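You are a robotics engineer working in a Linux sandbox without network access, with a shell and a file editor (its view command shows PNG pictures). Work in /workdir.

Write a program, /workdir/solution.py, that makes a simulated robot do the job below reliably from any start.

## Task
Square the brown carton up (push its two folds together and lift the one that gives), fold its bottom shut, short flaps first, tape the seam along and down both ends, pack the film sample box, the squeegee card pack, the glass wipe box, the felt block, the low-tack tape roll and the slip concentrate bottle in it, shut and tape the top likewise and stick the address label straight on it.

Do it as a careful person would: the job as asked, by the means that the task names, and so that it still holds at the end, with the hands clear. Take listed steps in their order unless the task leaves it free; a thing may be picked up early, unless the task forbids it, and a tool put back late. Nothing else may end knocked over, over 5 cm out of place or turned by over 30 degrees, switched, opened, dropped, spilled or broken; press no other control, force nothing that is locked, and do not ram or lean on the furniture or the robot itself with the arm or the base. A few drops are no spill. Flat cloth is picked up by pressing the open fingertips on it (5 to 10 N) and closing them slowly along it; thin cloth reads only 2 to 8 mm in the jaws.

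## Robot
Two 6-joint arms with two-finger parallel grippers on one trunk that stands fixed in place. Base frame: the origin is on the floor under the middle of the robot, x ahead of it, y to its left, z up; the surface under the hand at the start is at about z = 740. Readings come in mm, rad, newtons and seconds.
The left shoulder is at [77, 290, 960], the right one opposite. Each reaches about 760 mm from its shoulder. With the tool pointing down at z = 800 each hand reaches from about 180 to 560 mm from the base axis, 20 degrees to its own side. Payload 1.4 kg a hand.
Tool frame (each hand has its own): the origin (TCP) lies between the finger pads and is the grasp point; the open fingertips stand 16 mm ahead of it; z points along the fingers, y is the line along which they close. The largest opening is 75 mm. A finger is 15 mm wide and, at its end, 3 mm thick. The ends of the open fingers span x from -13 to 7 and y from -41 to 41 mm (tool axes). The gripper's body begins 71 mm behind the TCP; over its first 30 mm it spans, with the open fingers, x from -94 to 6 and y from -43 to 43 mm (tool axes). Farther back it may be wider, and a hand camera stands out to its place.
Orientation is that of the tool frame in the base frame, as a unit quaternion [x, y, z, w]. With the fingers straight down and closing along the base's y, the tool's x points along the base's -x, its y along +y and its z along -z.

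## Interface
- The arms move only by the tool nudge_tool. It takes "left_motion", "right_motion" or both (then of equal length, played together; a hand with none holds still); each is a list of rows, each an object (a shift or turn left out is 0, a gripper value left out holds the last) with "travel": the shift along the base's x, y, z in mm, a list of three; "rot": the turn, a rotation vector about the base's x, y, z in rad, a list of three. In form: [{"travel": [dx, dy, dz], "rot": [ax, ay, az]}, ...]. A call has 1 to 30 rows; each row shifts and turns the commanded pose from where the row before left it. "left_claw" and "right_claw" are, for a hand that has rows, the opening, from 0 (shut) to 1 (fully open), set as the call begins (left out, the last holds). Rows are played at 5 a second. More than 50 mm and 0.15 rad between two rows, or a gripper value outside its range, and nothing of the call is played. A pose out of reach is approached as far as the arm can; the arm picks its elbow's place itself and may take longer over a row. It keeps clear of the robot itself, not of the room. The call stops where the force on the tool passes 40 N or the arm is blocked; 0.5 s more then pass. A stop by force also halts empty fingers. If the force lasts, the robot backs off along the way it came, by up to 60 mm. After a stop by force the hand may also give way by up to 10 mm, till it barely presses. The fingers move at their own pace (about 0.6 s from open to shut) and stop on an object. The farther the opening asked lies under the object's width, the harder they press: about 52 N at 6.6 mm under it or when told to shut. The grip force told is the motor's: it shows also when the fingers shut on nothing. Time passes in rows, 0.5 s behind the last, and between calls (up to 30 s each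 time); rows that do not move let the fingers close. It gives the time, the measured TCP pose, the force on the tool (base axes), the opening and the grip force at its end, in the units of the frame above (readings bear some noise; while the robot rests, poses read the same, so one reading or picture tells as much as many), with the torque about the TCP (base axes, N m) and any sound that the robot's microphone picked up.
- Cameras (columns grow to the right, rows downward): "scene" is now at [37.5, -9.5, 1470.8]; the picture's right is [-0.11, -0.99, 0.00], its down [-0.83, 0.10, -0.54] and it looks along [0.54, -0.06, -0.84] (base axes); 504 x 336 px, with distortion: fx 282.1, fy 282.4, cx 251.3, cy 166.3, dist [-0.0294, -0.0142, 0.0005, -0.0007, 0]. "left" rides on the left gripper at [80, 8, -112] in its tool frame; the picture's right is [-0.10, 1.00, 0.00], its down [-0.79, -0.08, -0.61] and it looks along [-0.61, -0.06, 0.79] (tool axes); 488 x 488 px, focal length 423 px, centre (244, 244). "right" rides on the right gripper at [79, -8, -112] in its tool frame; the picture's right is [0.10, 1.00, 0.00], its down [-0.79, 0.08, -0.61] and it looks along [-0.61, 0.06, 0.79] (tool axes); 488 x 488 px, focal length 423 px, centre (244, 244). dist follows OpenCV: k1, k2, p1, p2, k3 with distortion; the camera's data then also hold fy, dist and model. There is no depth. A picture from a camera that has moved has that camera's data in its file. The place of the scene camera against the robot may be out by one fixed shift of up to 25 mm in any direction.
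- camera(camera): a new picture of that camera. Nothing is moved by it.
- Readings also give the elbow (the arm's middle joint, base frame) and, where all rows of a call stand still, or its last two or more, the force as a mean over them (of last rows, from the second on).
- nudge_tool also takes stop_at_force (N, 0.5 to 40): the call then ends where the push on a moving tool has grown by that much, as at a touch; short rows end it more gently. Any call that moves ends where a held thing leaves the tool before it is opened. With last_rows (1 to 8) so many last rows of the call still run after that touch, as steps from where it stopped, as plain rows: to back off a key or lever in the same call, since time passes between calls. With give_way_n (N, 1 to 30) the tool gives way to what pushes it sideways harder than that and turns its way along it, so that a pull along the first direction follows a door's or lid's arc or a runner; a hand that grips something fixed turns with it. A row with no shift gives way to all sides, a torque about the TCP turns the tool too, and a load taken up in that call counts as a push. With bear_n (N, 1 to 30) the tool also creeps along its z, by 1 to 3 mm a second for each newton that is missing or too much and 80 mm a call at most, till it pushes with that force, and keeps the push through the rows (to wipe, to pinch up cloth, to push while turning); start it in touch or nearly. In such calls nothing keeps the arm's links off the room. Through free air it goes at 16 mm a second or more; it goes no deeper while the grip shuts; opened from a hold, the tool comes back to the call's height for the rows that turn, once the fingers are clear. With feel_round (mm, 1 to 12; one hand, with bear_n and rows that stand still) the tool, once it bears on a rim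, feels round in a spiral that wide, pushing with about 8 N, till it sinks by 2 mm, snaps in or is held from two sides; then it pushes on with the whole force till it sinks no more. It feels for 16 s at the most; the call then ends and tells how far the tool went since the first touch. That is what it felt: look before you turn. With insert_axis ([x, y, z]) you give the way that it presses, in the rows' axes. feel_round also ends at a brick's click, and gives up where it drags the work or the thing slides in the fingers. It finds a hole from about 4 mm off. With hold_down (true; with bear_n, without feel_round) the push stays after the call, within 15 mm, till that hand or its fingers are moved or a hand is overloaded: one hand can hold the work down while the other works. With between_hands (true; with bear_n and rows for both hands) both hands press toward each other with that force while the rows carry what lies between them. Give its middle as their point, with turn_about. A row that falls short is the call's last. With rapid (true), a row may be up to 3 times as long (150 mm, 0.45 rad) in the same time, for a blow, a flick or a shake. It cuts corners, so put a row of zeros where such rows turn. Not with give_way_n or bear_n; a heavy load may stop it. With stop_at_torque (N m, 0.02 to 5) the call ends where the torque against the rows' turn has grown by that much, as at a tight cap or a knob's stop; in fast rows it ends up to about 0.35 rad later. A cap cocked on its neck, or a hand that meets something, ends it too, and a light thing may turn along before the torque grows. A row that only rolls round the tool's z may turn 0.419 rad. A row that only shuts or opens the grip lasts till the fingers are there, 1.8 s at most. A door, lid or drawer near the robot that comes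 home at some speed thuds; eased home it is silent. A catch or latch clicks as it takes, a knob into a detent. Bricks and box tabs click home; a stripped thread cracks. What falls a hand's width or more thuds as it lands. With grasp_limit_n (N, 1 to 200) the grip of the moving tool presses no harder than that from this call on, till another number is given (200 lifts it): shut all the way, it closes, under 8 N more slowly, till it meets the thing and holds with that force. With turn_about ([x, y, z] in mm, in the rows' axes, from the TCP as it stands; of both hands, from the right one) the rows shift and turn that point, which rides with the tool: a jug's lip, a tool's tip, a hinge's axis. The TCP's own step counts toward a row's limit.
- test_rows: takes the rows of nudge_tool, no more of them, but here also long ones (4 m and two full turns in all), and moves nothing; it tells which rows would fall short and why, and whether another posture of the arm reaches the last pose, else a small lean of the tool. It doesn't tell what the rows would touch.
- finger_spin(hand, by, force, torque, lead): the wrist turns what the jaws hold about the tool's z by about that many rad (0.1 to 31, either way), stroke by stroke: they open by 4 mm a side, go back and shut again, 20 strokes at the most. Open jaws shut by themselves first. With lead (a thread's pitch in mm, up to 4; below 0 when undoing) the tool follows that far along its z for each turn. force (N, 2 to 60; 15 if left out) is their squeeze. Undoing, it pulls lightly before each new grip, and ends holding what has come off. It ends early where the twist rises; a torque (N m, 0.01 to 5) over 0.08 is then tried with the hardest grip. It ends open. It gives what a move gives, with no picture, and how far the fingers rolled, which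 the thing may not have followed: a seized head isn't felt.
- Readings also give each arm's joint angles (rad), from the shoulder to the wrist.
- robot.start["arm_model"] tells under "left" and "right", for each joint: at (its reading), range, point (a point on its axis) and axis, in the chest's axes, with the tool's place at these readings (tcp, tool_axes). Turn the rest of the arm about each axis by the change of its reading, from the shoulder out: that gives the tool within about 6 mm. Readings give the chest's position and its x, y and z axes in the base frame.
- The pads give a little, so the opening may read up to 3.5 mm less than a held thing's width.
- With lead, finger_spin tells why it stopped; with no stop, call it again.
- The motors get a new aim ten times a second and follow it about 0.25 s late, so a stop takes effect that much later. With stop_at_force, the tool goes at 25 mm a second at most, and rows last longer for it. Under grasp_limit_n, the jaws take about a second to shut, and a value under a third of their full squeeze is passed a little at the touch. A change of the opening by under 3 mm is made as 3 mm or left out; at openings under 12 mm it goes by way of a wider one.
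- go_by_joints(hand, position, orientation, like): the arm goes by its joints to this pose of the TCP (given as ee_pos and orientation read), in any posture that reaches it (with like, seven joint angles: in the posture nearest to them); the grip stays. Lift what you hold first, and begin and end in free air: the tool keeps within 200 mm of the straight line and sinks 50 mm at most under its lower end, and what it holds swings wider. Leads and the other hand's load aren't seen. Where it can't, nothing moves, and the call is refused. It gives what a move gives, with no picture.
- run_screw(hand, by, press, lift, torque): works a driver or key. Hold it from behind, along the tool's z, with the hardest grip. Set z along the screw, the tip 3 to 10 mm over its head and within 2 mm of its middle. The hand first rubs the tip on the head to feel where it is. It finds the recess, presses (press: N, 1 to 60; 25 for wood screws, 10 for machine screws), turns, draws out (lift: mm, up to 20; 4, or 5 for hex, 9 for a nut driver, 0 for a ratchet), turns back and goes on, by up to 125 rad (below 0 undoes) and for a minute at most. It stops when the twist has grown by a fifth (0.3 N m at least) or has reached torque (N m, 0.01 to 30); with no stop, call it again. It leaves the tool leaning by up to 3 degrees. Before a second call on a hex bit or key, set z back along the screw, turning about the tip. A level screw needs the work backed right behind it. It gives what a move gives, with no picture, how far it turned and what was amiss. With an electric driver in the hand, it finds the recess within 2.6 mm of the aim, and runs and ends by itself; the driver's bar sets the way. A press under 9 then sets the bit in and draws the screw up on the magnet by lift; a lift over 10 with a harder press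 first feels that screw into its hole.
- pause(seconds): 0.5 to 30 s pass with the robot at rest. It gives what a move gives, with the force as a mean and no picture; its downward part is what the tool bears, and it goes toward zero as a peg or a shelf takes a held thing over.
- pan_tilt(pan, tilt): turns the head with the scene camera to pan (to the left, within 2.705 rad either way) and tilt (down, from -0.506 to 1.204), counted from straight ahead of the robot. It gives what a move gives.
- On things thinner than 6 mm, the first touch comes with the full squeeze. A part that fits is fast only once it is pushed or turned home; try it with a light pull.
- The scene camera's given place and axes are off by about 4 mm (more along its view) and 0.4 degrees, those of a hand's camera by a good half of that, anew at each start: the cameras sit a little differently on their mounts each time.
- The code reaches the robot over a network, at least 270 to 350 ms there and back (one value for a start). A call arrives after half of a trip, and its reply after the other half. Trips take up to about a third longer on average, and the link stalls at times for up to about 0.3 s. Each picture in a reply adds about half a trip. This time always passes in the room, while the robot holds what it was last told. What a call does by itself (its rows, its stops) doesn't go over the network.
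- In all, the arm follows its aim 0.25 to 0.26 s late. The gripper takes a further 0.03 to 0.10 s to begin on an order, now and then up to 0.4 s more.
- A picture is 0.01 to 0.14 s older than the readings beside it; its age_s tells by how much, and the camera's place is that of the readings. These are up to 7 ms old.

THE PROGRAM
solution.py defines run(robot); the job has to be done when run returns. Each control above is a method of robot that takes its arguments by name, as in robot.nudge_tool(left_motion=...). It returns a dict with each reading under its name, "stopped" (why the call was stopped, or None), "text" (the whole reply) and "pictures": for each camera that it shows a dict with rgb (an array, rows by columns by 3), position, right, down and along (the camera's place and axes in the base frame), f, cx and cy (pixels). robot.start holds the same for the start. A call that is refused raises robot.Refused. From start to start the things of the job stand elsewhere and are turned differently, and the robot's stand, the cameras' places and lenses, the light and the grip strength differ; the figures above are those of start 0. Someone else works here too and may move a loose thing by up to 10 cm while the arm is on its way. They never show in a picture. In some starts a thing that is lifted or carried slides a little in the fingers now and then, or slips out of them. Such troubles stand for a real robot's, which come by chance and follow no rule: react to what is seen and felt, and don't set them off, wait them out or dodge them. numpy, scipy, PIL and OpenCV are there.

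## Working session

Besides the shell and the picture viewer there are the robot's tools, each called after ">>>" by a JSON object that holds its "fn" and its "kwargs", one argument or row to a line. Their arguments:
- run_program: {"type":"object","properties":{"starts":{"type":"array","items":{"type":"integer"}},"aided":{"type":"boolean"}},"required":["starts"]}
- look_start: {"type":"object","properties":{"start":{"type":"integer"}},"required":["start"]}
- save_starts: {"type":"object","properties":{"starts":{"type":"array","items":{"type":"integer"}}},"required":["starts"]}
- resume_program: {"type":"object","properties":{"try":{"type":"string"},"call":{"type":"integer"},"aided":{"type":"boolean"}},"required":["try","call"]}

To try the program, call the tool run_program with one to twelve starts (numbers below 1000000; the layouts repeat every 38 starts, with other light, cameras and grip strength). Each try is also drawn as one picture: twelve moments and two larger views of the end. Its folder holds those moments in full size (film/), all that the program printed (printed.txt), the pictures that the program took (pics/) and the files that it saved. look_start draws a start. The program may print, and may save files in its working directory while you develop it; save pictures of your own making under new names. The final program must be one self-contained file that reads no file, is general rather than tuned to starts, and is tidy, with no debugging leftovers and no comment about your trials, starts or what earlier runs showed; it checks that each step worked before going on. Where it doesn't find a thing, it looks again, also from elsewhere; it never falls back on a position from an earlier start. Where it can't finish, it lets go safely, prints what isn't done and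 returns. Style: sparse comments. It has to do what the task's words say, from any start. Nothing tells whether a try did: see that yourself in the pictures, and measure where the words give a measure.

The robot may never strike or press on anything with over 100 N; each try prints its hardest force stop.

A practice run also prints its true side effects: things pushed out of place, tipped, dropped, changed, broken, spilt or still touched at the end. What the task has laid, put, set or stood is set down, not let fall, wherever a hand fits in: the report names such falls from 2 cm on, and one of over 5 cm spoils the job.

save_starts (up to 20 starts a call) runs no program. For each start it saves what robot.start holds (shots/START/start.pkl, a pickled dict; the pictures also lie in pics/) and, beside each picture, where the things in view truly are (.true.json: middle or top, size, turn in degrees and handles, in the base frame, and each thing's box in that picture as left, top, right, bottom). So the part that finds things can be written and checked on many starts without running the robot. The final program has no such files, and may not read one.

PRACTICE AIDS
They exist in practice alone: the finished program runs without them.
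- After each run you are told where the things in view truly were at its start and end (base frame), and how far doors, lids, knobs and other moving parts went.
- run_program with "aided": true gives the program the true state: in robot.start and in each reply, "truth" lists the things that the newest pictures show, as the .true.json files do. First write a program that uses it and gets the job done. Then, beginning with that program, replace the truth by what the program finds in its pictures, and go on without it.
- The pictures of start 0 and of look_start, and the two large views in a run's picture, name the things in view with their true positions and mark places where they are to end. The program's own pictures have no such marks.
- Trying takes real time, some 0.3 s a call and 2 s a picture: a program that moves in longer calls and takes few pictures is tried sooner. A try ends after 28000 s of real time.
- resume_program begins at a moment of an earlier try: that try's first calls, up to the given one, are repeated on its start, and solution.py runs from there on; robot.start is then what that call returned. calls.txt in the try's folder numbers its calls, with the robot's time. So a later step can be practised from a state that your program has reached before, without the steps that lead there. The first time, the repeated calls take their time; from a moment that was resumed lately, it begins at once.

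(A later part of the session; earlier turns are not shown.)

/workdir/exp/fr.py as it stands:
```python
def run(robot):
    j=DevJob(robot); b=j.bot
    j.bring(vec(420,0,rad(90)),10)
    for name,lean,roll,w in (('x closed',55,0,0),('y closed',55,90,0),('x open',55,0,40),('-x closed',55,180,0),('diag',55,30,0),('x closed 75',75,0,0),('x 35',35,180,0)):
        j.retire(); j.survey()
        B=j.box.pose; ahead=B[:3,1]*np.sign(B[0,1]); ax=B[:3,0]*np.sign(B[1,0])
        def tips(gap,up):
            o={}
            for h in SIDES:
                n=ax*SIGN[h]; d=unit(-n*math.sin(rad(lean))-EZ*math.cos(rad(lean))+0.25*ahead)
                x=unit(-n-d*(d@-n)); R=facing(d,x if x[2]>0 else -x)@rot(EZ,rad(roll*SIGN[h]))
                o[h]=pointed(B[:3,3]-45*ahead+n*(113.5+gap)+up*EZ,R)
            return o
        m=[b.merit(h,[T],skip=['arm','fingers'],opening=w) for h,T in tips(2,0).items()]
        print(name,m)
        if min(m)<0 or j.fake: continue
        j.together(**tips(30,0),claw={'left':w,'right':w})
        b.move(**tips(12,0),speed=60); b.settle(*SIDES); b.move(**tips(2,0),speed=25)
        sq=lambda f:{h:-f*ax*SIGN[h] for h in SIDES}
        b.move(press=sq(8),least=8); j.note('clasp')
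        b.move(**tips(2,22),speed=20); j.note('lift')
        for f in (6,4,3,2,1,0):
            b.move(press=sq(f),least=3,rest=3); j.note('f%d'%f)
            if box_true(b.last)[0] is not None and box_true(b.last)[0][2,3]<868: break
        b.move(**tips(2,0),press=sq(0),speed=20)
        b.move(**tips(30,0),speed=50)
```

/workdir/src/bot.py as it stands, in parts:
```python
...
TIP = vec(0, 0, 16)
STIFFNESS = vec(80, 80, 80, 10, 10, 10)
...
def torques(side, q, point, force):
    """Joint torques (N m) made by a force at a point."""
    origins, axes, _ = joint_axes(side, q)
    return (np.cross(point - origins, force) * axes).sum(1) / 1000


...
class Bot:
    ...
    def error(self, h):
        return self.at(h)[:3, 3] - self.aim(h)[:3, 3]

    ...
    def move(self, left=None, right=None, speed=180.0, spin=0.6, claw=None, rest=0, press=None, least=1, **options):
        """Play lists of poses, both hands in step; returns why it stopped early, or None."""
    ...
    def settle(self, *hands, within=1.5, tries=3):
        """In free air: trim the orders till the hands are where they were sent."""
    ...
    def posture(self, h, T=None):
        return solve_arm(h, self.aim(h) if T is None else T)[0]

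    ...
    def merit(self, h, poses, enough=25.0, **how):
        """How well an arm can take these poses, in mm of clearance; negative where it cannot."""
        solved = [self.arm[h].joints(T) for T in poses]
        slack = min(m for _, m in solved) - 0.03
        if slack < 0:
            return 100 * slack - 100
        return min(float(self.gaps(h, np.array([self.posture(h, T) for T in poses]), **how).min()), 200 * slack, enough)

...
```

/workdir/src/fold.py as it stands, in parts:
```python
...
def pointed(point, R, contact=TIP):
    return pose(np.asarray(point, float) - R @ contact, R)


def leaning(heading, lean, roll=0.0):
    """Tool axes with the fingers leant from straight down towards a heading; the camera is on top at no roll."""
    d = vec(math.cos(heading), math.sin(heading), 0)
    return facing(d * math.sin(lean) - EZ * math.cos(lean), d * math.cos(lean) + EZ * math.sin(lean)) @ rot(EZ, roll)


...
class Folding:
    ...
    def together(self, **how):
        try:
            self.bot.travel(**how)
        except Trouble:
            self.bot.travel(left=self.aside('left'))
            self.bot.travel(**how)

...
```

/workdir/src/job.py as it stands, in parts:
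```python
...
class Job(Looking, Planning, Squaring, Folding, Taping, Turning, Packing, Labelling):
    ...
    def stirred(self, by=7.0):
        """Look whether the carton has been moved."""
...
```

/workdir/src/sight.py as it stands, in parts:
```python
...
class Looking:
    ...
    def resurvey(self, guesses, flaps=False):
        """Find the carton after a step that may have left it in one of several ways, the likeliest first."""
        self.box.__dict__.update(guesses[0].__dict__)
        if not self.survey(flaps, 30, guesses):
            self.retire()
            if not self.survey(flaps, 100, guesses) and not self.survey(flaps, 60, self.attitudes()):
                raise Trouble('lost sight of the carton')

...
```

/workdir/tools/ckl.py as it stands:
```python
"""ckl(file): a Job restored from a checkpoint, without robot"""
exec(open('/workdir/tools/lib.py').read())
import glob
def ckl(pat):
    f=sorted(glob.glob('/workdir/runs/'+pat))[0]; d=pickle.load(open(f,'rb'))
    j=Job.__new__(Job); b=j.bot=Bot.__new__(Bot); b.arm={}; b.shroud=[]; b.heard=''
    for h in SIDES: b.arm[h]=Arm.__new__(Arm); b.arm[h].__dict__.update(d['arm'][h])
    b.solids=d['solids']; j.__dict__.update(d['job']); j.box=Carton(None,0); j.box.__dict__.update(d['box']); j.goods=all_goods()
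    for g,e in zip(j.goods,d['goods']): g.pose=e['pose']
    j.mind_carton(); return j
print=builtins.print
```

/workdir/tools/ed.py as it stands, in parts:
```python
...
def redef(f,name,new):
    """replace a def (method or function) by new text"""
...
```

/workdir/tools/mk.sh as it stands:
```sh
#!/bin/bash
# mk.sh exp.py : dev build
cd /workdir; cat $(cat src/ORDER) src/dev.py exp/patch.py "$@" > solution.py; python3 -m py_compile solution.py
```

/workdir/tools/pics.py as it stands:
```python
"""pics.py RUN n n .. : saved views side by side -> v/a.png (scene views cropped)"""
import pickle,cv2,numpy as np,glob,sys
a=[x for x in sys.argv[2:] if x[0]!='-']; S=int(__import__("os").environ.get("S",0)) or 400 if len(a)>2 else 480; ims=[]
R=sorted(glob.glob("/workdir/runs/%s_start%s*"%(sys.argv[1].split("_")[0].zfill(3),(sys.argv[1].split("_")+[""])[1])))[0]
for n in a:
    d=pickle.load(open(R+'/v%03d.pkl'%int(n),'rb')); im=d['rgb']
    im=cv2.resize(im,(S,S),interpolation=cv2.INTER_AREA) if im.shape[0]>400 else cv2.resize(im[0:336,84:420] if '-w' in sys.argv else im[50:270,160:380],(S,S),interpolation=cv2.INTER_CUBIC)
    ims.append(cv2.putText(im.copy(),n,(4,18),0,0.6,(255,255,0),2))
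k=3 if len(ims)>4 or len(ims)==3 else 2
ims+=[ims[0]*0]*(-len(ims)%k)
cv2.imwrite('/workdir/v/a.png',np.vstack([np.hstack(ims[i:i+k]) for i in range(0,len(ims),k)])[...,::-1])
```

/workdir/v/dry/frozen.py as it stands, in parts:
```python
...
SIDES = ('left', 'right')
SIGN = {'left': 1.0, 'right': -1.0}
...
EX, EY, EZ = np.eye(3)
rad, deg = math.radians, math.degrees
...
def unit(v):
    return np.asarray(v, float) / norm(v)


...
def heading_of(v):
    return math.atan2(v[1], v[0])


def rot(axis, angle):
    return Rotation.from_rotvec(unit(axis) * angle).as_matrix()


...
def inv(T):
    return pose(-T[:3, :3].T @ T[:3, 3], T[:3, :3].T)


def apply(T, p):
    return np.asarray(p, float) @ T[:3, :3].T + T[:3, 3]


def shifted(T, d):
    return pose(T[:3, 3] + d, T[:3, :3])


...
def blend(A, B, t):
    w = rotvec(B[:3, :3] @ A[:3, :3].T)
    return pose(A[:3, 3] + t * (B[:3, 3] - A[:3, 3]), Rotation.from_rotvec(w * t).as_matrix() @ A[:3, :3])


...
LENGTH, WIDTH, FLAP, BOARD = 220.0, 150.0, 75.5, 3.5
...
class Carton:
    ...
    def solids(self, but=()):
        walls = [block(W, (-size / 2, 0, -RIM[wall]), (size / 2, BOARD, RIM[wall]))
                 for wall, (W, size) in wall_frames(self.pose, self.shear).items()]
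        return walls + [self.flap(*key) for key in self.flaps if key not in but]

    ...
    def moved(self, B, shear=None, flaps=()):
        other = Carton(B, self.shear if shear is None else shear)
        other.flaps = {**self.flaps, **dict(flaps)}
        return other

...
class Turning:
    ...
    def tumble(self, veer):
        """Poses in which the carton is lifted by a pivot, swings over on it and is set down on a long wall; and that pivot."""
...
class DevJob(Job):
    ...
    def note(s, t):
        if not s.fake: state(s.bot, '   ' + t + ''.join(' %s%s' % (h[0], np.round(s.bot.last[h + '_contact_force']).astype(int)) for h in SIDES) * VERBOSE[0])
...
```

```bash
cd /workdir && grep -v "^survey\|CK" runs/072_start42/log.txt | sed 's/Bb[0-9]*//; s/Fb[0-9]*//; s/Lb[0-9]*//; s/Rb[0-9]*//; s/sh8[0-9] *//' | cut -c1-130
```

```text
resume /workdir/runs/071_start42/ck_660.1_-0.857_209.9_fold-and-tape-the-bottom.pkl
   choose move the carton [18.7]
   clasped 676s box 428,-92,867 yaw-42 | l e-1,3,-5 F-6,5,0 r e2,-2,0 F5,-5,-2 
   tips 680s box 424,-43,866 yaw-65 | l e-3,1,-4 F-3,6,-1 r e1,-1,-2 F2,-7,1 
   tips 683s box 420,4,866 yaw-90 | l e-1,2,-4 F0,7,-1 r e-1,0,-2 F-1,-8,2 
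x closed [25.0, 25.0]
   clasp 703s box 419,0,866 yaw-89 | l e2,0,-1 F2,6,-1 r e-1,-2,-2 F-4,-13,0 
   lift 705s box 418,0,866 yaw-90 | l e1,0,0 F1,6,-1 r e-3,-1,-5 F-4,-12,0 
   f6 708s box 419,0,866 yaw-90 | l e3,1,3 F1,5,0 r e-2,-1,-3 F-4,-11,0 
y closed [25.0, 25.0]
   clasp 728s box 419,-1,866 yaw-89 | l e-1,-1,-2 F0,7,-1 r e-1,3,1 F1,-6,-3 
   lift 731s box 417,-1,878 yaw-90 z-0.18,-0.01,-0.98 | l e-1,-1,-4 F0,7,-1 r e-1,3,2 F0,-7,-3 
   f6 733s box 417,-1,878 yaw-90 z-0.19,-0.00,-0.98 | l e-1,0,-3 F0,5,-1 r e-2,2,4 F0,-5,-3 
   f4 735s box 418,-1,879 yaw-89 z-0.20,-0.00,-0.98 | l e-1,0,-1 F-1,4,-1 r e-1,2,4 F0,-3,-3 
   f3 737s box 418,-1,879 yaw-89 z-0.20,-0.00,-0.98 | l e-1,0,-1 F-1,3,-1 r e-1,2,5 F0,-2,-2 
   f2 739s box 389,0,866 yaw-89 | l e0,0,-1 F-1,3,0 r e-1,2,5 F0,-2,-2 
x open [25.0, 25.0]
   clasp 757s box 388,-4,866 yaw-88 | l e1,0,1 F1,7,0 r e-2,-2,-2 F-4,-13,0 
   lift 759s box 388,-4,866 yaw-88 | l e2,0,-1 F0,8,0 r e-2,-2,-5 F-4,-13,1 
   f6 761s box 389,-4,866 yaw-88 | l e3,0,0 F1,5,-1 r e-1,-2,-3 F-4,-12,1 
-x closed [18.783094846633446, 20.694899905589516]
   clasp 783s box 388,-6,866 yaw-87 | l e4,2,0 F1,8,-2 r e7,-2,2 F4,-6,-3 
   lift 785s box 389,-5,866 yaw-87 | l e4,3,2 F0,8,-1 r e7,-2,5 F3,-7,-2 
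   f6 787s box 389,-5,866 yaw-87 | l e4,3,3 F-1,7,0 r e7,-2,6 F3,-5,-1 
diag [25.0, 25.0]
   clasp 807s box 389,-8,866 yaw-86 | l e1,2,-1 F0,7,-1 r e-3,-1,0 F-2,-11,-1 
   lift 810s box 390,-9,866 yaw-88 | l e6,1,3 F1,7,0 r e-5,-1,-3 F-2,-11,-1 
   f6 812s box 390,-9,866 yaw-88 | l e7,2,4 F0,6,0 r e-3,-1,0 F-4,-10,-1 
x closed 75 [25.0, 25.0]
   clasp 833s box 390,-13,866 yaw-88 | l e1,-2,3 F2,6,2 r e-9,1,-1 F-11,-16,-5 
   lift 835s box 388,-14,877 yaw-90 z-0.15,0.01,-0.99 | l e3,-1,0 F1,6,0 r e-12,1,-5 F-13,-18,-5 
   f6 837s box 387,-14,876 yaw-90 z-0.15,0.01,-0.99 | l e3,-1,0 F2,4,1 r e-13,1,-5 F-14,-16,-5 
   f4 839s box 388,-14,877 yaw-89 z-0.14,0.01,-0.99 | l e3,-1,0 F2,2,1 r e-12,1,-5 F-14,-14,-5 
   f3 841s box 388,-13,876 yaw-89 z-0.15,-0.00,-0.99 | l e2,0,-1 F1,2,0 r e-10,0,-5 F-13,-13,-5 
   f2 843s box 388,-13,876 yaw-89 z-0.15,-0.00,-0.99 | l e2,0,-1 F1,1,0 r e-10,0,-5 F-15,-13,-5 
   f1 846s box 388,-13,876 yaw-89 z-0.15,-0.00,-0.99 | l e2,0,-1 F1,0,0 r e-10,0,-5 F-14,-11,-5 
   f0 848s box 388,-14,877 yaw-89 z-0.15,0.00,-0.99 | l e0,0,0 F0,0,0 r e0,0,0 F0,0,0 
x 35 [4.1583309818120995, 5.35245242445745]
   clasp 867s box 400,-15,866 yaw-86 Ft-2 | l e2,10,0 F-2,12,4 r e4,-14,-1 F-1,-13,4 
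   lift 869s box 394,-12,881 yaw-84 z-0.02,-0.03,-1.00 | l e-5,13,-9 F0,10,0 r e2,-10,-3 F0,-11,1 
   f6 871s box 392,-13,882 yaw-84 z-0.03,-0.04,-1.00 | l e-7,13,-8 F-1,9,1 r e1,-10,0 F-1,-10,4 
   f4 873s box 388,-13,877 yaw-84 z-0.10,-0.05,-0.99 | l e-8,13,-8 F-2,7,1 r e1,-9,0 F-1,-8,4 
   f3 875s box 388,-13,877 yaw-84 z-0.10,-0.05,-0.99 | l e-8,12,-7 F-2,6,1 r e1,-9,0 F-1,-6,3 
   f2 877s box 388,-13,877 yaw-84 z-0.10,-0.04,-0.99 | l e-7,12,-7 F-2,5,2 r e1,-9,0 F-1,-6,3 
   f1 880s box 388,-14,877 yaw-84 z-0.11,-0.04,-0.99 | l e-7,11,-6 F-2,5,2 r e1,-9,0 F-1,-4,3 
   f0 882s box 388,-14,877 yaw-84 z-0.11,-0.04,-0.99 | l e-7,11,-6 F-2,4,2 r e1,-9,0 F-1,-4,3 
```

```bash
cd /workdir && cat > /tmp/t1.py <<'E'
import sys; sys.path.insert(0,'/workdir/tools')
from ckl import *
for way in ((65,0,-150),(35,-40,-30),(50,-40,0),(50,-40,-60),(35,-40,0),(75,0,-150)):
    R=leaning(rad(way[1]),rad(way[0]),rad(way[2])); print(way,np.round(R.T@EX,2).tolist())
for s in (42,47):
  j=ckl('071_start%d/ck_*fold-and-tape-the-bottom*'%s); b=j.bot; box=j.box
  for veer in (-15,-30):
    path,spot=j.tumble(rad(veer)); axis=EX
    marks=path[::2]; rooms = [{'carton': [(T @ inv(box.pose) @ P, size) for P, size in box.solids()]} for T in marks]
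    side = np.sign(sum(T[:3, :3] @ axis for T in marks) @ (-0.2, 1, 0))
    for h in SIDES:
      n=axis*side*SIGN[h]; out=[]
      for lean,off,k in itertools.product((25,35,45,55,65,75),(0,-20,20,-40,40),(-90,90)):
        a=leaning(rad(off),rad(lean)).T@EX; roll=math.atan2(a[1],a[0])+rad(k)
        Ts=[pointed(apply(T, spot + n * 113.5), leaning(heading_of(T[:3, :3] @ -n) + rad(off), rad(lean), roll)) for T in marks]
        m=min(b.merit(h,[T],skip=['arm','fingers'],opening=0,instead=r) for T,r in zip(Ts,rooms))
        if m>0:
          q=b.posture(h,Ts[2]); p=apply(Ts[2],TIP); J=np.column_stack([torques(h,q,p,e) for e in np.eye(3)]); C=J.T@np.diag(1/STIFFNESS)@J*1000
          u=marks[2][:3,:3]@n; P=np.eye(3)-np.outer(u,u)
          out.append((lean,off,k,round(m),round(float(np.linalg.eigvalsh(P@C@P).max()),1)))
      print(s,veer,h,out)
E
python3 /tmp/t1.py
```

```text
(65, 0, -150) [-0.37, 0.21, 0.91]
(35, -40, -30) [0.86, -0.24, 0.44]
(50, -40, 0) [0.49, -0.64, 0.59]
(50, -40, -60) [0.8, 0.11, 0.59]
(35, -40, 0) [0.63, -0.64, 0.44]
(75, 0, -150) [-0.22, 0.13, 0.97]
42 -15 left [(25, 0, -90, 2, 6.1), (25, 0, 90, 4, 5.9), (25, -20, -90, 3, 6.0), (25, 20, -90, 3, 6.1), (25, 20, 90, 1, 5.9), (35, 0, -90, 12, 6.6), (35, 0, 90, 13, 6.0), (35, -20, -90, 11, 6.3), (35, -20, 90, 7, 5.9), (35, 20, -90, 10, 6.4), (35, 20, 90, 9, 6.2), (35, -40, -90, 4, 5.9), (35, 40, -90, 3, 6.1), (35, 40, 90, 5, 6.1), (45, 0, -90, 20, 7.7), (45, 0, 90, 22, 7.1), (45, -20, -90, 18, 7.2), (45, -20, 90, 16, 6.2), (45, 20, -90, 2, 7.0), (45, 20, 90, 19, 7.3), (45, -40, -90, 10, 5.9), (45, -40, 90, 3, 5.8), (45, 40, 90, 10, 6.4), (55, 0, -90, 7, 8.8), (55, 0, 90, 25, 8.1), (55, -20, -90, 25, 8.2), (55, -20, 90, 7, 6.6), (55, 20, 90, 1, 8.5), (55, -40, -90, 16, 6.2), (65, 0, 90, 16, 8.7), (65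, -20, -90, 25, 9.0), (65, -40, -90, 20, 6.4), (75, -20, -90, 25, 9.1), (75, -40, -90, 24, 6.1)]
42 -15 right [(35, -40, -90, 6, 6.0), (45, -40, -90, 12, 5.7), (55, -40, -90, 6, 5.5)]
42 -30 left [(25, 0, 90, 4, 6.4), (25, 20, 90, 1, 6.6), (35, 0, 90, 13, 6.6), (35, -20, 90, 7, 6.0), (35, 20, 90, 9, 7.2), (35, 40, 90, 5, 7.1), (45, 0, 90, 22, 7.1), (45, -20, -90, 0, 7.7), (45, -20, 90, 16, 5.7), (45, 20, 90, 19, 8.1), (45, -40, 90, 3, 5.7), (45, 40, 90, 10, 7.8), (55, 0, -90, 5, 9.8), (55, 0, 90, 25, 7.5), (55, -20, -90, 25, 8.2), (55, -20, 90, 7, 5.8), (55, 20, 90, 1, 9.0), (65, 0, 90, 16, 7.7), (65, -20, -90, 25, 8.5), (75, -20, -90, 25, 8.3)]
42 -30 right [(35, -40, -90, 6, 6.5), (45, -40, -90, 12, 6.0), (55, -40, -90, 6, 5.7)]
47 -15 left [(25, 0, -90, 3, 6.1), (25, 0, 90, 5, 6.0), (25, -20, -90, 3, 6.1), (25, 20, -90, 4, 6.1), (25, 20, 90, 2, 6.0), (35, 0, -90, 13, 6.6), (35, 0, 90, 14, 6.1), (35, -20, -90, 12, 6.3), (35, -20, 90, 7, 6.0), (35, 20, -90, 11, 6.4), (35, 20, 90, 10, 6.2), (35, -40, -90, 5, 6.0), (35, 40, -90, 4, 6.2), (35, 40, 90, 6, 6.1), (45, 0, -90, 23, 7.7), (45, 0, 90, 23, 7.3), (45, -20, -90, 19, 7.3), (45, -20, 90, 16, 6.4), (45, 20, -90, 9, 7.0), (45, 20, 90, 20, 7.4), (45, -40, -90, 10, 6.0), (45, -40, 90, 2, 6.0), (45, 40, -90, 5, 6.3), (45, 40, 90, 11, 6.4), (55, 0, -90, 13, 8.8), (55, 0, 90, 25, 8.3), (55, -20, -90, 25, 8.4), (55, -20, 90, 13, 6.8), (55, 20, -90, 3, 7.5), (55, 20, 90, 1, 8.5), (55, -40, -90, 16, 6.4), (65, 0, -90, 4, 9.6), (65, 0, 90, 16, 9.0), (65, -20, -90, 25, 9.1), (65, -40, -90, 20, 6.6), (75, -20, -90, 25, 9.3), (75, -40, -90, 24, 6.4)]
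47 -15 right [(35, -40, -90, 6, 6.0), (45, -40, -90, 11, 5.6), (55, -40, -90, 5, 5.5)]
47 -30 left [(25, 0, 90, 5, 6.4), (25, 20, 90, 2, 6.6), (35, 0, 90, 14, 6.7), (35, -20, 90, 7, 6.0), (35, 20, 90, 10, 7.2), (35, 40, 90, 6, 7.1), (45, 0, 90, 23, 7.2), (45, -20, 90, 16, 5.8), (45, 20, 90, 20, 8.1), (45, -40, 90, 2, 5.8), (45, 40, 90, 11, 7.8), (55, 0, -90, 1, 9.8), (55, 0, 90, 25, 7.7), (55, -20, -90, 22, 8.3), (55, -20, 90, 13, 6.0), (55, 20, 90, 1, 9.0), (65, 0, -90, 4, 10.5), (65, 0, 90, 16, 7.9), (65, -20, -90, 25, 8.6), (75, -20, -90, 25, 8.5)]
47 -30 right [(35, -40, -90, 6, 6.4), (45, -40, -90, 11, 6.0), (55, -40, -90, 5, 5.7)]
```

```bash
cd /workdir && grep "CK fold and tape the bottom" runs/071_start43/log.txt; sed -i "s/for name,lean,roll,w in .*/for name,lean,roll,w in (('x closed',55,0,0),('y closed',55,90,0),('-x closed',55,180,0),('-y closed',55,-90,0),('x closed',55,0,0),('y closed',45,90,0),('diag',55,60,0),('x 45',45,0,0)):/; s/for f in (6,4,3,2,1,0):/for f in (5,3):/" exp/fr.py && tools/mk.sh exp/fr.py
```

```text
CK fold and tape the bottom 659s call +305 cpu 111
```

>>> {"fn": "resume_program", "kwargs": {
  "try": "071_start43",
  "call": 305,
  "aided": true
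}}

```text
start 43: the program ran to its end; ended at 857 s after 105 calls; force stops 0; side effects: none; picture: runs/073_start43/film.png
truly, at the start (base frame, mm): brown carton middle [345.0, -65.0, 742.0], turned -90.0 degrees; film sample box middle [461.0, 288.0, 758.0], turned -123.0 degrees; brown carton inside top [300.0, -65.0, 818.0], turned -90.0 degrees; squeegee card pack middle [600.0, 233.0, 749.0], turned 119.0 degrees; glass wipe box middle [242.0, 185.0, 754.0], turned -163.0 degrees; felt block middle [354.0, 253.0, 752.0], turned 131.0 degrees; low-tack tape roll middle [409.0, 97.0, 749.0], turned 161.0 degrees; slip concentrate bottle middle [243.0, 292.0, 775.0], turned -102.0 degrees; address label middle [530.0, -385.0, 815.0], turned -90.0 degrees; brown carton back wall middle [345.0, -215.0, 751.0], turned to 178.0 degrees (shut 90.0, open 0.0); brown carton back bottom flap middle [256.0, -215.0, 751.0], turned to 0.0 degrees (shut 90.0, open 0.0); brown carton front bottom flap middle [256.0, -65.0, 742.0], turned to 0.0 degrees (shut 90.0, open 0.0); brown carton left wall middle [345.0, -30.0, 748.0], turned to 2.0 degrees (shut 90.0, open 0.0); brown carton left bottom flap middle [260.0, -30.0, 748.0], turned to 0.0 degrees (shut 90.0, open 0.0); brown carton back top flap middle [434.0, -215.0, 751.0], turned to 0.0 degrees (shut 90.0, open 0.0); brown carton front top flap middle [434.0, -65.0, 742.0], turned to 0.0 degrees (shut 90.0, open 0.0)
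truly, at the end (base frame, mm): brown carton middle [292.0, -14.0, 866.0], turned -84.0 degrees; film sample box middle [461.0, 288.0, 758.0], turned -123.0 degrees; brown carton inside top [368.0, -6.0, 911.0], turned -84.0 degrees; squeegee card pack middle [600.0, 233.0, 749.0], turned 119.0 degrees; felt block middle [354.0, 253.0, 752.0], turned 131.0 degrees; low-tack tape roll middle [489.0, 418.0, 749.0], turned -152.0 degrees; slip concentrate bottle middle [243.0, 292.0, 775.0], turned -102.0 degrees; address label middle [530.0, -385.0, 815.0], turned -90.0 degrees; brown carton right wall middle [380.0, -119.0, 866.0], turned to 88.8 degrees (shut 90.0, open 0.0); brown carton left wall middle [357.0, 104.0, 866.0], turned to 88.8 degrees (shut 90.0, open 0.0); brown carton right bottom flap middle [376.0, -81.0, 910.0], turned to 94.5 degrees (shut 90.0, open 0.0); brown carton left bottom flap middle [360.0, 66.0, 913.0], turned to 89.7 degrees (shut 90.0, open 0.0); brown carton right top flap middle [379.0, -119.0, 782.0], turned to -0.1 degrees (shut 90.0, open 0.0); brown carton left top flap middle [357.0, 103.0, 782.0], turned to 1.0 degrees (shut 90.0, open 0.0); brown carton front bottom flap middle [330.0, -10.0, 917.0], turned to 90.0 degrees (shut 90.0, open 0.0); brown carton back bottom flap middle [407.0, -5.0, 917.0], turned to 89.7 degrees (shut 90.0, open 0.0)
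truly, parts that move: brown carton back wall turns from 90 (shut) to 0 (open) degrees: 178 at the start, 45 to 178 on the way, 91.2 at the end; brown carton back bottom flap turns from 90 (shut) to 0 (open) degrees: 0 at the start, -14.5 to 90.3 on the way, 89.7 at the end; brown carton front bottom flap turns from 90 (shut) to 0 (open) degrees: 0 at the start, -0.1 to 91 on the way, 90 at the end; brown carton left wall turns from 90 (shut) to 0 (open) degrees: 2 at the start, 2 to 135 on the way, 88.8 at the end; brown carton left bottom flap turns from 90 (shut) to 0 (open) degrees: 0 at the start, 0 to 107.2 on the way, 89.7 at the end; brown carton back top flap turns from 90 (shut) to 0 (open) degrees: 0 at the start, -0.1 to 3 on the way, 0.1 at the end; brown carton front top flap turns from 90 (shut) to 0 (open) degrees: 0 at the start, -0.3 to 11.8 on the way, 1.1 at the end; brown carton left top flap turns from 90 (shut) to 0 (open) degrees: 0 at the start, 0 to 2.2 on the way, 1 at the end
```

```bash
cd /workdir && grep -v "^survey\|CK" runs/073_start43/log.txt | sed 's/Bb[0-9]*//; s/Fb[0-9]*//; s/Lb[0-9]*//; s/Rb[0-9]*//; s/sh8[0-9] *//' | cut -c1-130
```

```text
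resume /workdir/runs/071_start43/ck_659.0_-0.812_205.9_fold-and-tape-the-bottom.pkl
   choose move the carton [27.1]
   clasped 675s box 427,-91,866 yaw-41 | l e-1,2,-4 F-8,9,5 r e1,-2,0 F5,-3,-2 
   tips 679s box 424,-40,867 yaw-66 | l e2,4,0 F-4,11,4 r e-3,-1,-2 F3,-6,0 
   tips 682s box 417,7,867 yaw-89 | l e1,4,-2 F-1,9,1 r e-2,2,-1 F0,-7,1 
x closed [25.0, 25.0]
   clasp 701s box 418,5,866 yaw-89 | l e1,3,0 F0,11,1 r e-1,0,-1 F1,-7,0 
   lift 703s box 418,5,866 yaw-89 | l e2,3,-2 F-1,11,1 r e0,0,-2 F1,-7,0 
   f5 706s box 418,5,866 yaw-89 | l e3,3,0 F-1,8,1 r e1,0,-1 F-1,-5,0 
y closed [25.0, 25.0]
   clasp 725s box 417,2,866 yaw-88 | l e-1,0,0 F-1,9,0 r e1,2,1 F1,-4,-4 
   lift 727s box 415,3,879 yaw-88 z-0.18,0.00,-0.98 | l e-2,0,-1 F-1,10,0 r e2,2,1 F1,-4,-3 
   f5 729s box 416,3,880 yaw-88 z-0.19,0.01,-0.98 | l e-1,0,2 F-2,8,1 r e2,2,4 F1,-2,-3 
   f3 731s box 396,3,866 yaw-88 | l e-2,0,3 F-2,6,1 r e2,1,4 F0,-1,-2 
-x closed [18.76290359924051, 20.715736144911787]
   clasp 751s box 395,1,866 yaw-87 | l e0,4,-1 F-1,11,1 r e2,-2,-2 F6,-2,-8 
   lift 753s box 396,2,866 yaw-86 | l e-1,5,-2 F-2,11,1 r e6,-1,3 F5,-4,-6 
   f5 755s box 396,2,866 yaw-86 | l e-1,4,0 F-2,9,2 r e6,-1,6 F3,-3,-4 
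-y closed [-177.59741169899644, -202.16619194507717]
x closed [25.0, 25.0]
   clasp 776s box 395,0,866 yaw-86 | l e5,3,1 F-1,12,1 r e3,0,-2 F2,-7,-1 
   lift 778s box 396,0,866 yaw-86 | l e8,3,1 F-1,12,2 r e4,0,-3 F1,-7,-1 
   f5 780s box 396,0,866 yaw-86 | l e8,3,2 F-1,10,2 r e4,-1,-2 F1,-4,-1 
y closed [23.32726961539103, 25.0]
   clasp 798s box 397,-2,866 yaw-87 | l e2,-1,0 F-1,9,1 r e-1,0,-2 F2,-6,-4 
   lift 800s box 395,-2,881 yaw-86 z-0.12,-0.01,-0.99 | l e-2,0,-2 F-1,9,1 r e-2,1,-3 F1,-6,-4 
   f5 802s box 394,-2,879 yaw-86 z-0.20,-0.02,-0.98 | l e-2,-1,0 F-1,7,2 r e-3,0,-1 F1,-4,-3 
   f3 804s box 394,-2,880 yaw-86 z-0.20,-0.02,-0.98 | l e-2,-1,0 F-1,5,2 r e-2,0,0 F0,-2,-2 
diag [25.0, 25.0]
   clasp 823s box 392,-3,866 yaw-85 | l e1,2,-1 F-1,12,2 r e2,1,1 F1,-6,-2 
   lift 825s box 391,-3,879 yaw-85 z-0.19,-0.01,-0.98 | l e1,2,0 F-2,13,2 r e4,1,1 F1,-6,-2 
   f5 827s box 392,-2,880 yaw-84 z-0.21,-0.02,-0.98 | l e1,2,0 F-2,10,2 r e5,1,2 F0,-4,-2 
   f3 829s box 367,-4,866 yaw-84 | l e1,1,1 F-2,8,2 r e5,1,2 F0,-2,-2 
x 45 [25.0, 25.0]
   clasp 849s box 368,-7,866 yaw-84 | l e8,3,0 F-1,12,3 r e0,-2,-4 F1,-8,-1 
   lift 851s box 368,-8,866 yaw-84 | l e8,3,2 F-1,13,3 r e1,-2,-4 F1,-8,-1 
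   f5 853s box 368,-8,866 yaw-84 | l e8,3,3 F-2,11,4 r e2,-3,-4 F0,-6,-1 
```

```bash
cd /workdir && grep -n "clasps\|self.lead\|clasp_note" src/*.py | grep -v "^src/turn"; tools/e <<'E'
redef('turn','clasps','''
def clasps(self, path, spot, axis, fuss):
    """Ways to hold the carton between two fingertips on a line through spot, along a path of poses.

    A tip grips only where the flat side of one finger faces the wall; fuss tells how much that counts."""
    b, box = self.bot, self.box
    half = (LENGTH * axis[0] + WIDTH * axis[1]) / 2 + BOARD
    marks = path[::max(1, (len(path) - 1) // 3)]
    rooms = [{'carton': [(T @ inv(box.pose) @ P, size) for P, size in box.solids()]} for T in marks]
    side = np.sign(sum(T[:3, :3] @ axis for T in marks) @ (-0.2, 1, 0))

    def tips(h, poses, R, gap):
        n = axis * side * SIGN[h]
        return [pointed(apply(T, spot + n * (half + gap)), rot(EZ, heading_of(T[:3, :3] @ -n)) @ R) for T in poses]

    def options(h):
        for lean, off, roll in itertools.product((25, 35, 45, 55, 65), (0, -20, 20, -40, 40), (90, -90, 70, -70, 110, -110, 45, -45, 135, -135, 0, 180)):
            R = leaning(rad(off), rad(lean))
            R = R @ rot(EZ, heading_of(R[0]) + rad(roll))
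            score = 18.0
            for T, room in zip(tips(h, marks, R, 0), rooms):
                score = min(score, b.merit(h, [T], skip=['arm', 'fingers'], opening=0, instead=room)) if score > 0 else score
            if score > 0:
                score = min(score, b.merit(h, tips(h, [path[0], path[-1]], R, 30), skip=['arm', 'carton'], opening=0) + 10)
            yield score - fuss * (max(0, abs(R[0, 0]) - 0.15) + max(0, 0.6 - abs(R[0, 1]))) - 0.02 * abs(off), R
    best = {h: max(options(h), key=rating) for h in SIDES}
    print('   clasps', [(round(s), R[0].round(2).tolist(), round(deg(math.acos(-R[2, 2])))) for s, R in best.values()]) #DEV
    return min(score for score, _ in best.values()), lambda h, poses, gap: tips(h, poses, best[h][1], gap)
''')
redef('turn','lead','''
def lead(self, path, tips, force, speed):
    """Clasp the carton and take it along a path, steering the soft arms back whenever they stray."""
    b = self.bot

    def inward(h, T):
        return unit(tips(h, [T], 0)[0][:3, 3] - tips(h, [T], 1)[0][:3, 3])
    self.together(**{h: tips(h, path[:1], 30)[0] for h in SIDES}, claw={'left': 0, 'right': 0})
    if self.stirred():
        return
    b.move(**{h: tips(h, path[:1], 12) for h in SIDES}, speed=60)
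    b.settle(*SIDES)
    b.move(**{h: tips(h, path[:1], 2) for h in SIDES}, speed=25)
    b.move(press={h: force * inward(h, path[0]) for h in SIDES}, least=8)
    self.note('clasped') #DEV
    steer, now = {h: np.zeros(3) for h in SIDES}, path[0]
    for T in path[1:]:
        for h in SIDES:
            stray = b.error(h) + steer[h]
            steer[h] = np.clip(steer[h] - 0.5 * (stray - (stray @ inward(h, now)) * inward(h, now)), -14, 14)
        now = T
        stop = b.move(**{h: shifted(tips(h, [T], 2)[0], steer[h]) for h in SIDES}, press={h: force * inward(h, T) for h in SIDES}, speed=speed)
        self.note('tips %s %s' % tuple((b.error(h) + steer[h]).round().astype(int) for h in SIDES)) #DEV
        if stop or sum(b.error(h) @ inward(h, T) for h in SIDES) > 25:
            break
    b.move(press={h: np.zeros(3) for h in SIDES}, least=8)
    b.move(**{h: tips(h, [now], 30) for h in SIDES}, speed=50)
    self.resurvey([self.box.moved(T) for T in (path[-1], path[0], now)])
''')
sub('turn',"self.clasps(path, pivot, EX)","self.clasps(path, pivot, EX, 40)")
sub('turn',"max(way[0] for way in ways) > 6","max(way[0] for way in ways) > 3")
sub('turn',"self.lead(path, tips, 11.0, 35)","self.lead(path, tips, 10.0, 35)")
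sub('turn',"self.clasps(path, spot, axis), axis","self.clasps(path, spot, axis, 12), axis")
sub('turn',"path = [blend(B, goal, t) for t in np.linspace(0, 1, 5)]","path = [blend(B, goal, t) for t in np.linspace(0, 1, 4)]")
sub('turn',"'move the carton')","'move the carton', -6)")
E
grep -n "def resurvey" -A22 src/sight.py; grep -n "def take_stock" -B1 -A45 src/sight.py; grep -n "def survey" -A32 src/sight.py
```

```text
235:    def resurvey(self, guesses, flaps=False):
236-        """Find the carton after a step that may have left it in one of several ways, the likeliest first."""
237-        self.box.__dict__.update(guesses[0].__dict__)
238-        if not self.survey(flaps, 30, guesses):
239-            self.retire()
240-            if not self.survey(flaps, 100, guesses) and not self.survey(flaps, 60, self.attitudes()):
241-                raise Trouble('lost sight of the carton')
242-
243-    def attitudes(self):
244-        """Guesses at how an opened carton may rest where the most brown is, with its top as nearly as before as may be."""
245-        box, view = self.box, self.look('scene')
246-        solid = cv2.morphologyEx(brown(view) * over_table(view, self.bounds, TABLE + 60), cv2.MORPH_OPEN, np.ones((7, 7)))
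247-        guesses = [box]
248-        for blob in blobs(solid, 1500)[:1]:
249-            for yaw, tip in itertools.product(np.radians(range(0, 180, 36)), (np.eye(3), LYING)):
250-                ways = [rot(EZ, yaw + half) @ tip @ rot(EY, over) for half in (0, math.pi) for over in (0, math.pi)]
251-                R = max(ways, key=lambda R: np.trace(R.T @ box.pose[:3, :3]) + 2 * R[:, 2] @ box.pose[:3, 2])
252-                guesses.append(box.moved(pose(view.on_level(blob, TABLE + 90).mean(0), R)).settled())
253-        return guesses
254-
255-    def confirm(self, h, shape, colours, guess, spread):
256-        """Refine a thing's place with a hand's camera. If it isn't there, take stock anew and give None."""
257-        view = self.look(h)
269-
270:    def take_stock(self):
271-        """With the arms out of the way, find everything that lies on the table."""
272-        b = self.bot
273-        self.retire()
274-        view = self.look('scene')
275-        if self.box.shear < 2 * FLAT_SHEAR:
276-            self.find_flat()
277-        else:
278-            self.resurvey([self.box])
279-        self.bounds = table_bounds(view) if self.box.shear < 2 * FLAT_SHEAR else self.bounds
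280-        b.solids['poster'] = spot_poster(view, self.bounds) or b.solids['poster']
281-        view.open *= 1 - view.paint(corners_of(self.box.prisms() + [cuboid(*solid) for solid in b.solids['poster']]), 1)
282-        if 'address label' not in self.done and not len(b.arm['right'].holds):
283-            L = spot_label(view, over_table(view, self.bounds, LABEL_LEVEL), LABEL_LEVEL)
284-            if L is not None:
285-                self.label_lies(L)
286-        if not b.arm['right'].taken:
287-            G = spot_gun(view, over_table(view, self.bounds, GUN_LEVEL))
288-            if G is not None:
289-                self.gun_lies(G)
290-                view.open *= 1 - view.paint([cuboid(*solid).corners() for solid in b.solids['gun']], 1)
291-        for good in self.goods:
292-            if good.name not in self.done and (good.name in b.solids or not b.arm['left'].taken):
293-                P = spot_good(view, good, over_table(view, self.bounds, TABLE + good.size[2] / 2))
294-                self.stocked(good, P, view) #DEV
295-                if P is not None:
296-                    self.place_good(good, P)
194:    def survey(self, flaps=False, reach=20.0, guesses=None, view=None):
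195-        """Find the carton anew near where it should be, on request with its upper flaps' angles. False if it isn't there."""
196-        view = view or self.look('scene')
197-        if 'gun' in self.bot.solids:
198-            view.open *= 1 - view.paint(corners_of(gun_shape(self.gun)), 2)
199-        _, found, box = max((self.match(view, box, flaps, reach) for box in guesses or [self.box]), key=rating)
200-        if found:
201-            self.box.__dict__.update(box.__dict__)
202-        self.mind_carton()
203-        return found
204-
205-    def vantage(self, h, points, skip=(), distance=340.0):
206-        """A view of some points from above, taken with a hand's camera past the other arm and the carton."""
207-        b, target = self.bot, np.mean(points, 0)
208-        centres, radii = b.arm[OTHER[h]].balls(b.posture(OTHER[h]), skip=skip)
209-
210-        def options():
211-            for k, R in enumerate(Rotation.random(4000, np.random.default_rng(0)).as_matrix()):
212-                T = peering(h, target, R, distance)
213-                eye = apply(T, camera_mount(h)[:3, 3])
214-                steep = (eye - target)[2] / distance
215-                if steep > 0.55 and solve_arm(h, T)[1] > 0.15:
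216-                    rays = np.linspace(points, [eye] * len(points), 20)[3:].reshape(-1, 3)
217-                    sight = min((np.linalg.norm(rays[:, None] - centres, axis=-1) - radii).min(), distances(rays, b.solids['carton']).min())
218-                    room = b.merit(h, [T], 45) - 25
219-                    yield min(room, sight, 15) + 15 * steep if room > 0 else -100, k, T
220-        b.travel(**{h: self.choose(options(), 'look from close by', -30)[-1]})
221-        return self.look(h, skip)
222-
223-    def mind_carton(self):
224-        """Have the arms keep off the carton, and on their ways also off all the room that its loose flaps may take."""
225-        box, end = self.box, self.upper_end()
226-        self.bot.solids['carton'] = box.solids()
```

```bash
cd /workdir && awk '/CK slip conc/,/CK move it to be/' runs/071_start42/log.txt | sed 's/Bb[0-9]*//; s/Fb[0-9]*//; s/Lb[0-9]*//; s/Rb[0-9]*//; s/sh8[0-9] *//' | cut -c1-130; awk '/CK shut top/,0' runs/071_start45/log.txt | grep -v "^survey\|stock\|poster" | tail -42 | cut -c1-140
```

```text
CK slip concentrate bottle 1008s call +479 cpu 95
   choose move the carton [28.5]
survey v95 1016s 0.88 0.83 90 at 380,37,794 y-39 | err [0 0 2] r[0 0 0] sh0
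   clasped 1026s box 379,37,792 yaw-39 Ft-3 | l e1,0,0 F5,5,0 r e1,0,3 F-3,-4,1 
   tips 1029s box 372,15,792 yaw-47 Ft-3 | l e5,1,2 F5,6,0 r e3,4,12 F-5,-7,6 
   tips 1032s box 365,-16,792 yaw-48 Ft-3 | l e3,1,1 F5,6,0 r e4,2,10 F-4,-6,5 
survey v96 1036s 0.85 0.83 86 at 366,-17,794 y-48 | err [-1  0  2] r[0 0 0] sh0
survey v96 1036s 0.85 0.83 86 at 366,-16,794 y-48 | err [-1  1  2] r[0 0 0] sh0
survey v96 1036s 0.85 0.83 86 at 366,-17,794 y-48 | err [-1  0  2] r[0 0 0] sh0
   choose move the carton [22.6]
survey v97 1049s 0.84 0.82 87 at 366,-16,794 y-48 | err [0 1 2] r[0 0 0] sh0
   clasped 1058s box 365,-16,792 yaw-48 Ft-3 | l e0,-1,-1 F6,4,-1 r e1,0,1 F-8,-10,2 
   tips 1061s box 362,-21,792 yaw-45 Ft-3 | l e0,-3,3 F4,4,0 r e-1,0,1 F-7,-8,1 
   tips 1064s box 359,-28,792 yaw-43 Ft-3 | l e-1,-2,3 F5,5,0 r e0,0,1 F-7,-7,1 
survey v98 1068s 0.81 0.82 89 at 361,-29,794 y-42 | err [0 0 2] r[0 0 0] sh0
survey v98 1068s 0.81 0.82 89 at 361,-29,794 y-42 | err [0 0 2] r[0 0 0] sh0
survey v98 1068s 0.81 0.82 89 at 361,-29,794 y-42 | err [0 0 2] r[0 0 0] sh0
   choose move the carton [15.4]
survey v99 1075s 0.81 0.81 86 at 360,-29,794 y-42 | err [0 0 1] r[0 0 0] sh0
   clasped 1085s box 358,-30,792 yaw-42 Ft-3 | l e0,0,1 F5,5,0 r e0,0,2 F-7,-8,0 
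   tips 1087s box 359,-31,792 yaw-41 Ft-3 | l e-1,-1,3 F3,6,0 r e-1,0,3 F-8,-9,2 
   tips 1089s box 359,-32,792 yaw-41 Ft-3 | l e-2,-1,4 F4,6,1 r e0,0,3 F-7,-7,0 
survey v100 1093s 0.82 0.82 84 at 360,-33,794 y-41 | err [-1  0  2] r[0 0 0] sh0
survey v100 1093s 0.82 0.82 84 at 359,-33,794 y-41 | err [-1  0  2] r[0 0 0] sh0
survey v100 1093s 0.82 0.82 84 at 360,-33,794 y-41 | err [-1  0  2] r[0 0 0] sh0
   choose move the carton [13.2]
survey v101 1100s 0.82 0.81 87 at 359,-32,794 y-41 | err [-1  1  1] r[ 0  0 -1] sh0
   clasped 1109s box 358,-32,792 yaw-41 Ft-3 | l e1,0,1 F4,5,-1 r e0,0,1 F-9,-12,3 
   tips 1111s box 388,-58,792 yaw-39 Ft-3 | l e-3,1,1 F2,7,-2 r e-1,-1,1 F-8,-10,3 
   tips 1113s box 422,-86,792 yaw-38 Ft-3 | l e-5,1,1 F3,6,-1 r e2,-4,1 F-9,-11,3 
survey v102 1117s 0.92 0.85 89 at 424,-87,794 y-38 | err [0 0 1] r[0 0 0] sh0
survey v102 1117s 0.92 0.85 89 at 424,-87,794 y-38 | err [0 0 1] r[0 0 0] sh0
survey v102 1117s 0.92 0.85 89 at 424,-87,794 y-38 | err [0 0 1] r[0 0 0] sh0
CK move it to be taped 1117s call +531 cpu 116
   confirm v150 0.23 0.52 [ 297. -515.  769.]
   gun gripped w0.0 1689s box 417,-69,792 yaw-41 sh89  | l e-1,-3,-2 F0,0,-2 r e-2,2,-2 F-1,0,-2 
fold and tape the top: could not take the tape gun
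CK trouble 1692s call +812 cpu 188
   tape shown v153 True 0.0 37
CK shut top 1699s call +820 cpu 190
   confirm v155 0.39 0.58 [ 298. -531.  769.]
   confirm v158 0.39 0.58 [ 298. -530.  769.]
   gun gripped w0.0 1731s nobox  | l e-1,-3,-1 F0,0,-1 r e-2,-1,0 F0,0,0 
   confirm v159 0.38 0.57 [ 298. -530.  769.]
   gun gripped w0.0 1742s nobox  | l e-1,-3,-1 F0,0,-1 r e-2,1,-2 F-1,0,0 
   confirm v160 0.38 0.56 [ 298. -529.  769.]
   gun gripped w0.0 1752s nobox  | l e-1,-3,-1 F0,0,-1 r e-2,0,-1 F-1,-1,0 
   confirm v161 0.39 0.57 [ 298. -530.  769.]
   gun gripped w0.0 1766s nobox  | l e-1,-3,-1 F0,0,-1 r e-1,3,-2 F0,0,-1 
   confirm v162 0.39 0.58 [ 298. -530.  769.]
   gun gripped w0.0 1780s nobox  | l e-1,-3,-1 F0,0,-1 r e-2,4,-2 F0,0,0 
   confirm v163 0.39 0.58 [ 299. -530.  769.]
   gun gripped w0.0 1795s nobox  | l e-1,-4,-1 F0,0,-1 r e-3,4,-3 F0,0,0 
   confirm v164 0.39 0.58 [ 298. -530.  769.]
   gun gripped w0.0 1808s nobox  | l e-1,-4,-1 F0,0,-1 r e-3,5,-4 F0,0,-1 
fold and tape the top: could not take the tape gun
CK trouble 1812s call +893 cpu 193
_gun()
    ~~~~~~~~~~~~~^^
  File "solution.py", line 1475, in take_gun
    raise Trouble('could not take the tape gun')
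<run_path>.Trouble: could not take the tape gun

During handling of the above exception, another exception occurred:

Traceback (most recent call last):
  File "solution.py", line 3157, in run
    left=j.work(getattr(robot,'until',None) if j.fake else UNTIL)
  File "solution.py", line 2914, in work
    self.troubled(name, why, self.attempt) #DEV
    ~~~~~~~~~~~~~^^^^^^^^^^^^^^^^^^^^^^^^^
  File "solution.py", line 3148, in troubled
    if attempt >= MAXTRY[0]: raise RuntimeError('too many')
                             ^^^^^^^^^^^^^^^^^^^^^^^^^^^^^^
RuntimeError: too many
```

```bash
cd /workdir && grep -n "confirm\|gun gripped\|INHAND.*red" runs/071_start45/log.txt | cut -c1-110 | head -30; python3 tools/pics.py 071_start45 152 158 -w; sed -n 255,268p src/sight.py; grep -n "def spot_gun" -B22 -A25 src/find.py
```

```text
19:   confirm v30 0.91 0.98 [465. 112. 749.]
24:   confirm v31 0.93 0.99 [571.  67. 750.]
29:   confirm v32 0.88 0.98 [539. -66. 758.]
33:   confirm v33 0.87 0.97 [498.  62. 758.]
36:   confirm v34 0.98 0.99 [500.  64. 758.]
130:   confirm v56 0.84 0.98 [ 371. -547.  769.]
131:   gun gripped w21.7 607s nobox  | l e2,2,2 F0,0,1 r e-2,1,-3 F0,0,-2 
133:   confirm v57 0.90 0.90 [ 305. -534.  769.]
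134:   gun gripped w21.7 634s nobox  | l e2,2,3 F0,0,2 r e-1,0,-1 F0,-1,-1 
136:   INHAND [640.5] red tape [ 53. -14.  -7.] -> [ 51. -16.  -5.] w21.7
142:   INHAND [660.4] red tape [ 51. -16.  -5.] -> [ 53. -17.  -9.] w21.7
160:   INHAND [699.8] red tape [ 53. -17.  -9.] -> [ 54. -19. -12.] w21.7
178:   INHAND [731.1] red tape [ 54. -19. -12.] -> [ 51. -16. -13.] w21.7
180:   INHAND [745.8] red tape [ 51. -16. -13.] -> [ 50. -15.  -7.] w21.7
181:   INHAND [751.7] red tape [ 50. -15.  -7.] -> [ 55. -13.  -7.] w21.7
220:   confirm v70 0.91 0.97 [482. 249. 754.]
228:   confirm v75 0.85 0.96 [626. 210. 750.]
237:   confirm v80 0.94 0.98 [500. 367. 749.]
249:   confirm v83 0.93 0.98 [513. 368. 749.]
258:   confirm v88 0.98 0.99 [322. 369. 758.]
267:   confirm v93 0.91 0.98 [407. 284. 760.]
276:   confirm v98 0.79 0.86 [245. 132. 783.]
279:   confirm v99 0.78 0.94 [440. 238. 783.]
339:   confirm v117 0.39 0.56 [ 293. -520.  769.]
342:   confirm v120 0.39 0.58 [ 296. -528.  769.]
345:   confirm v123 0.39 0.56 [ 293. -519.  769.]
348:   confirm v126 0.39 0.55 [ 293. -519.  769.]
349:   gun gripped w0.0 1443s box 418,-71,792 yaw-41 sh89  | l e0,-1,3 F0,0,2 r e-1,0,0 F-1,0,1 
350:   confirm v127 0.39 0.56 [ 293. -519.  769.]
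351:   gun gripped w0.0 1458s box 418,-71,792 yaw-41 sh89  | l e0,-1,3 F0,0,2 r e-2,5,-3 F0,0,-3 
    def confirm(self, h, shape, colours, guess, spread):
        """Refine a thing's place with a hand's camera. If it isn't there, take stock anew and give None."""
        view = self.look(h)
        own, blur = colours(view), max(1.0, zoom(view, np.concatenate(corners_of(shape(guess))).mean(0)))
        fits = [fit(view, own, shape, start, spread, (5 * blur, 2.5 * blur, blur)) for start in [guess] + search(view, own, shape, [guess], 50)]
        x, share, _ = max(fits, key=lambda f: f[1] + cover(view, own, shape(f[0])))
        self.confirmed(view, shape(x), share, cover(view, own, shape(x))) #DEV
        if share > 0.55 and cover(view, own, shape(x)) > 0.7:
            return x
        self.doubts.append(guess[:2])
        if sum(norm(place - guess[:2]) < 6 for place in self.doubts) > 2:
            return guess
        self.take_stock()
        return None
98-
99-    def score(picks):
100-        nearest = np.argmin([ground] + [layers[key][k] for key, k in picks.items()], 0)
101-        ids = np.where(nearest > 0, nearest, board).astype(np.uint8)
102-        edges = ((ids[1:] != ids[:-1]) * (down[1:] + down[:-1])).sum() + ((ids[:, 1:] != ids[:, :-1]) * (across[:, 1:] + across[:, :-1])).sum()
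103-        faces = plain[(nearest > 0) & (cv2.morphologyEx(ids, cv2.MORPH_GRADIENT, np.ones((3, 3))) == 0)].sum()
104-        return edges / 2 + faces - 15 * sum(min(abs(angles[key][k] - box.flaps[key]), 0.6) for key, k in picks.items())
105-    picks = {key: int(np.argmin(abs(angles[key] - box.flaps[key]))) for key in keys}
106-    for key in keys * 2:
107-        picks[key] = max(range(len(angles[key])), key=lambda k: score({**picks, key: k}))
108-    view.curves = {key: np.array([score({**picks, key: k}) for k in range(len(angles[key]))]) for key in keys} #DEV
109-    return {key: angles[key][k] for key, k in picks.items()}
110-
111-
112-def gun_shape(G):
113-    return [drum(G @ pose(ROLL), 53.5, -24, 24), cuboid(*block(G, (-153, -30, -15), (-30, -8, 15)))]
114-
115-
116-def gun_colours(view):
117-    return np.maximum(view.coloured(2, 9, 0.42), view.coloured(24, 12, 0.55))
118-
119-
120:def spot_gun(view, free):
121-    own = gun_colours(view)
122-    for blob in blobs(own * free, 300)[:3]:
123-        middle = view.on_level(blob, GUN_LEVEL).mean(0)
124-
125-        def shape(x):
126-            return gun_shape(level(*x, GUN_LEVEL))
127-        best = search(view, own, shape, [(*middle[:2], a) for a in np.radians(range(-180, 180, 10))], 50)[0]
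128-        x, share, _ = fit(view, own, shape, best, (15, 15, 0.15))
129-        if cover(view, own, shape(x)) > 0.7:
130-            return level(*x, GUN_LEVEL)
131-    return None
132-
133-
134-def label_shape(L):
135-    return [cuboid(L, vec(*LABEL / 2, 0.1))]
136-
137-
138-def paper(view):
139-    return cv2.morphologyEx(view.white(), cv2.MORPH_CLOSE, np.ones((5, 5)))
140-
141-
142-def spot_label(view, free, z):
143-    """The label's frame with x away from the robot, or None."""
144-    own = paper(view) * free
145-    for blob in blobs(own, 250):Traceback (most recent call last):
  File "/workdir/tools/pics.py", line 4, in <module>
    R=sorted(glob.glob("/workdir/runs/%s_start%s*"%(sys.argv[1].split("_")[0].zfill(3),(sys.argv[1].split("_")+[""])[1])))[0]
      ~~~~~~~~~~~~~~~~~~~~~~~~~~~~~~~~~~~~~~~~~~~~~~~~~~~~~~~~~~~~~~~~~~~~~~~~~~~~~~~~~~~~~~~~~~~~~~~~~~~~~~~~~~~~~~~~~~~~^^^
IndexError: list index out of range
```

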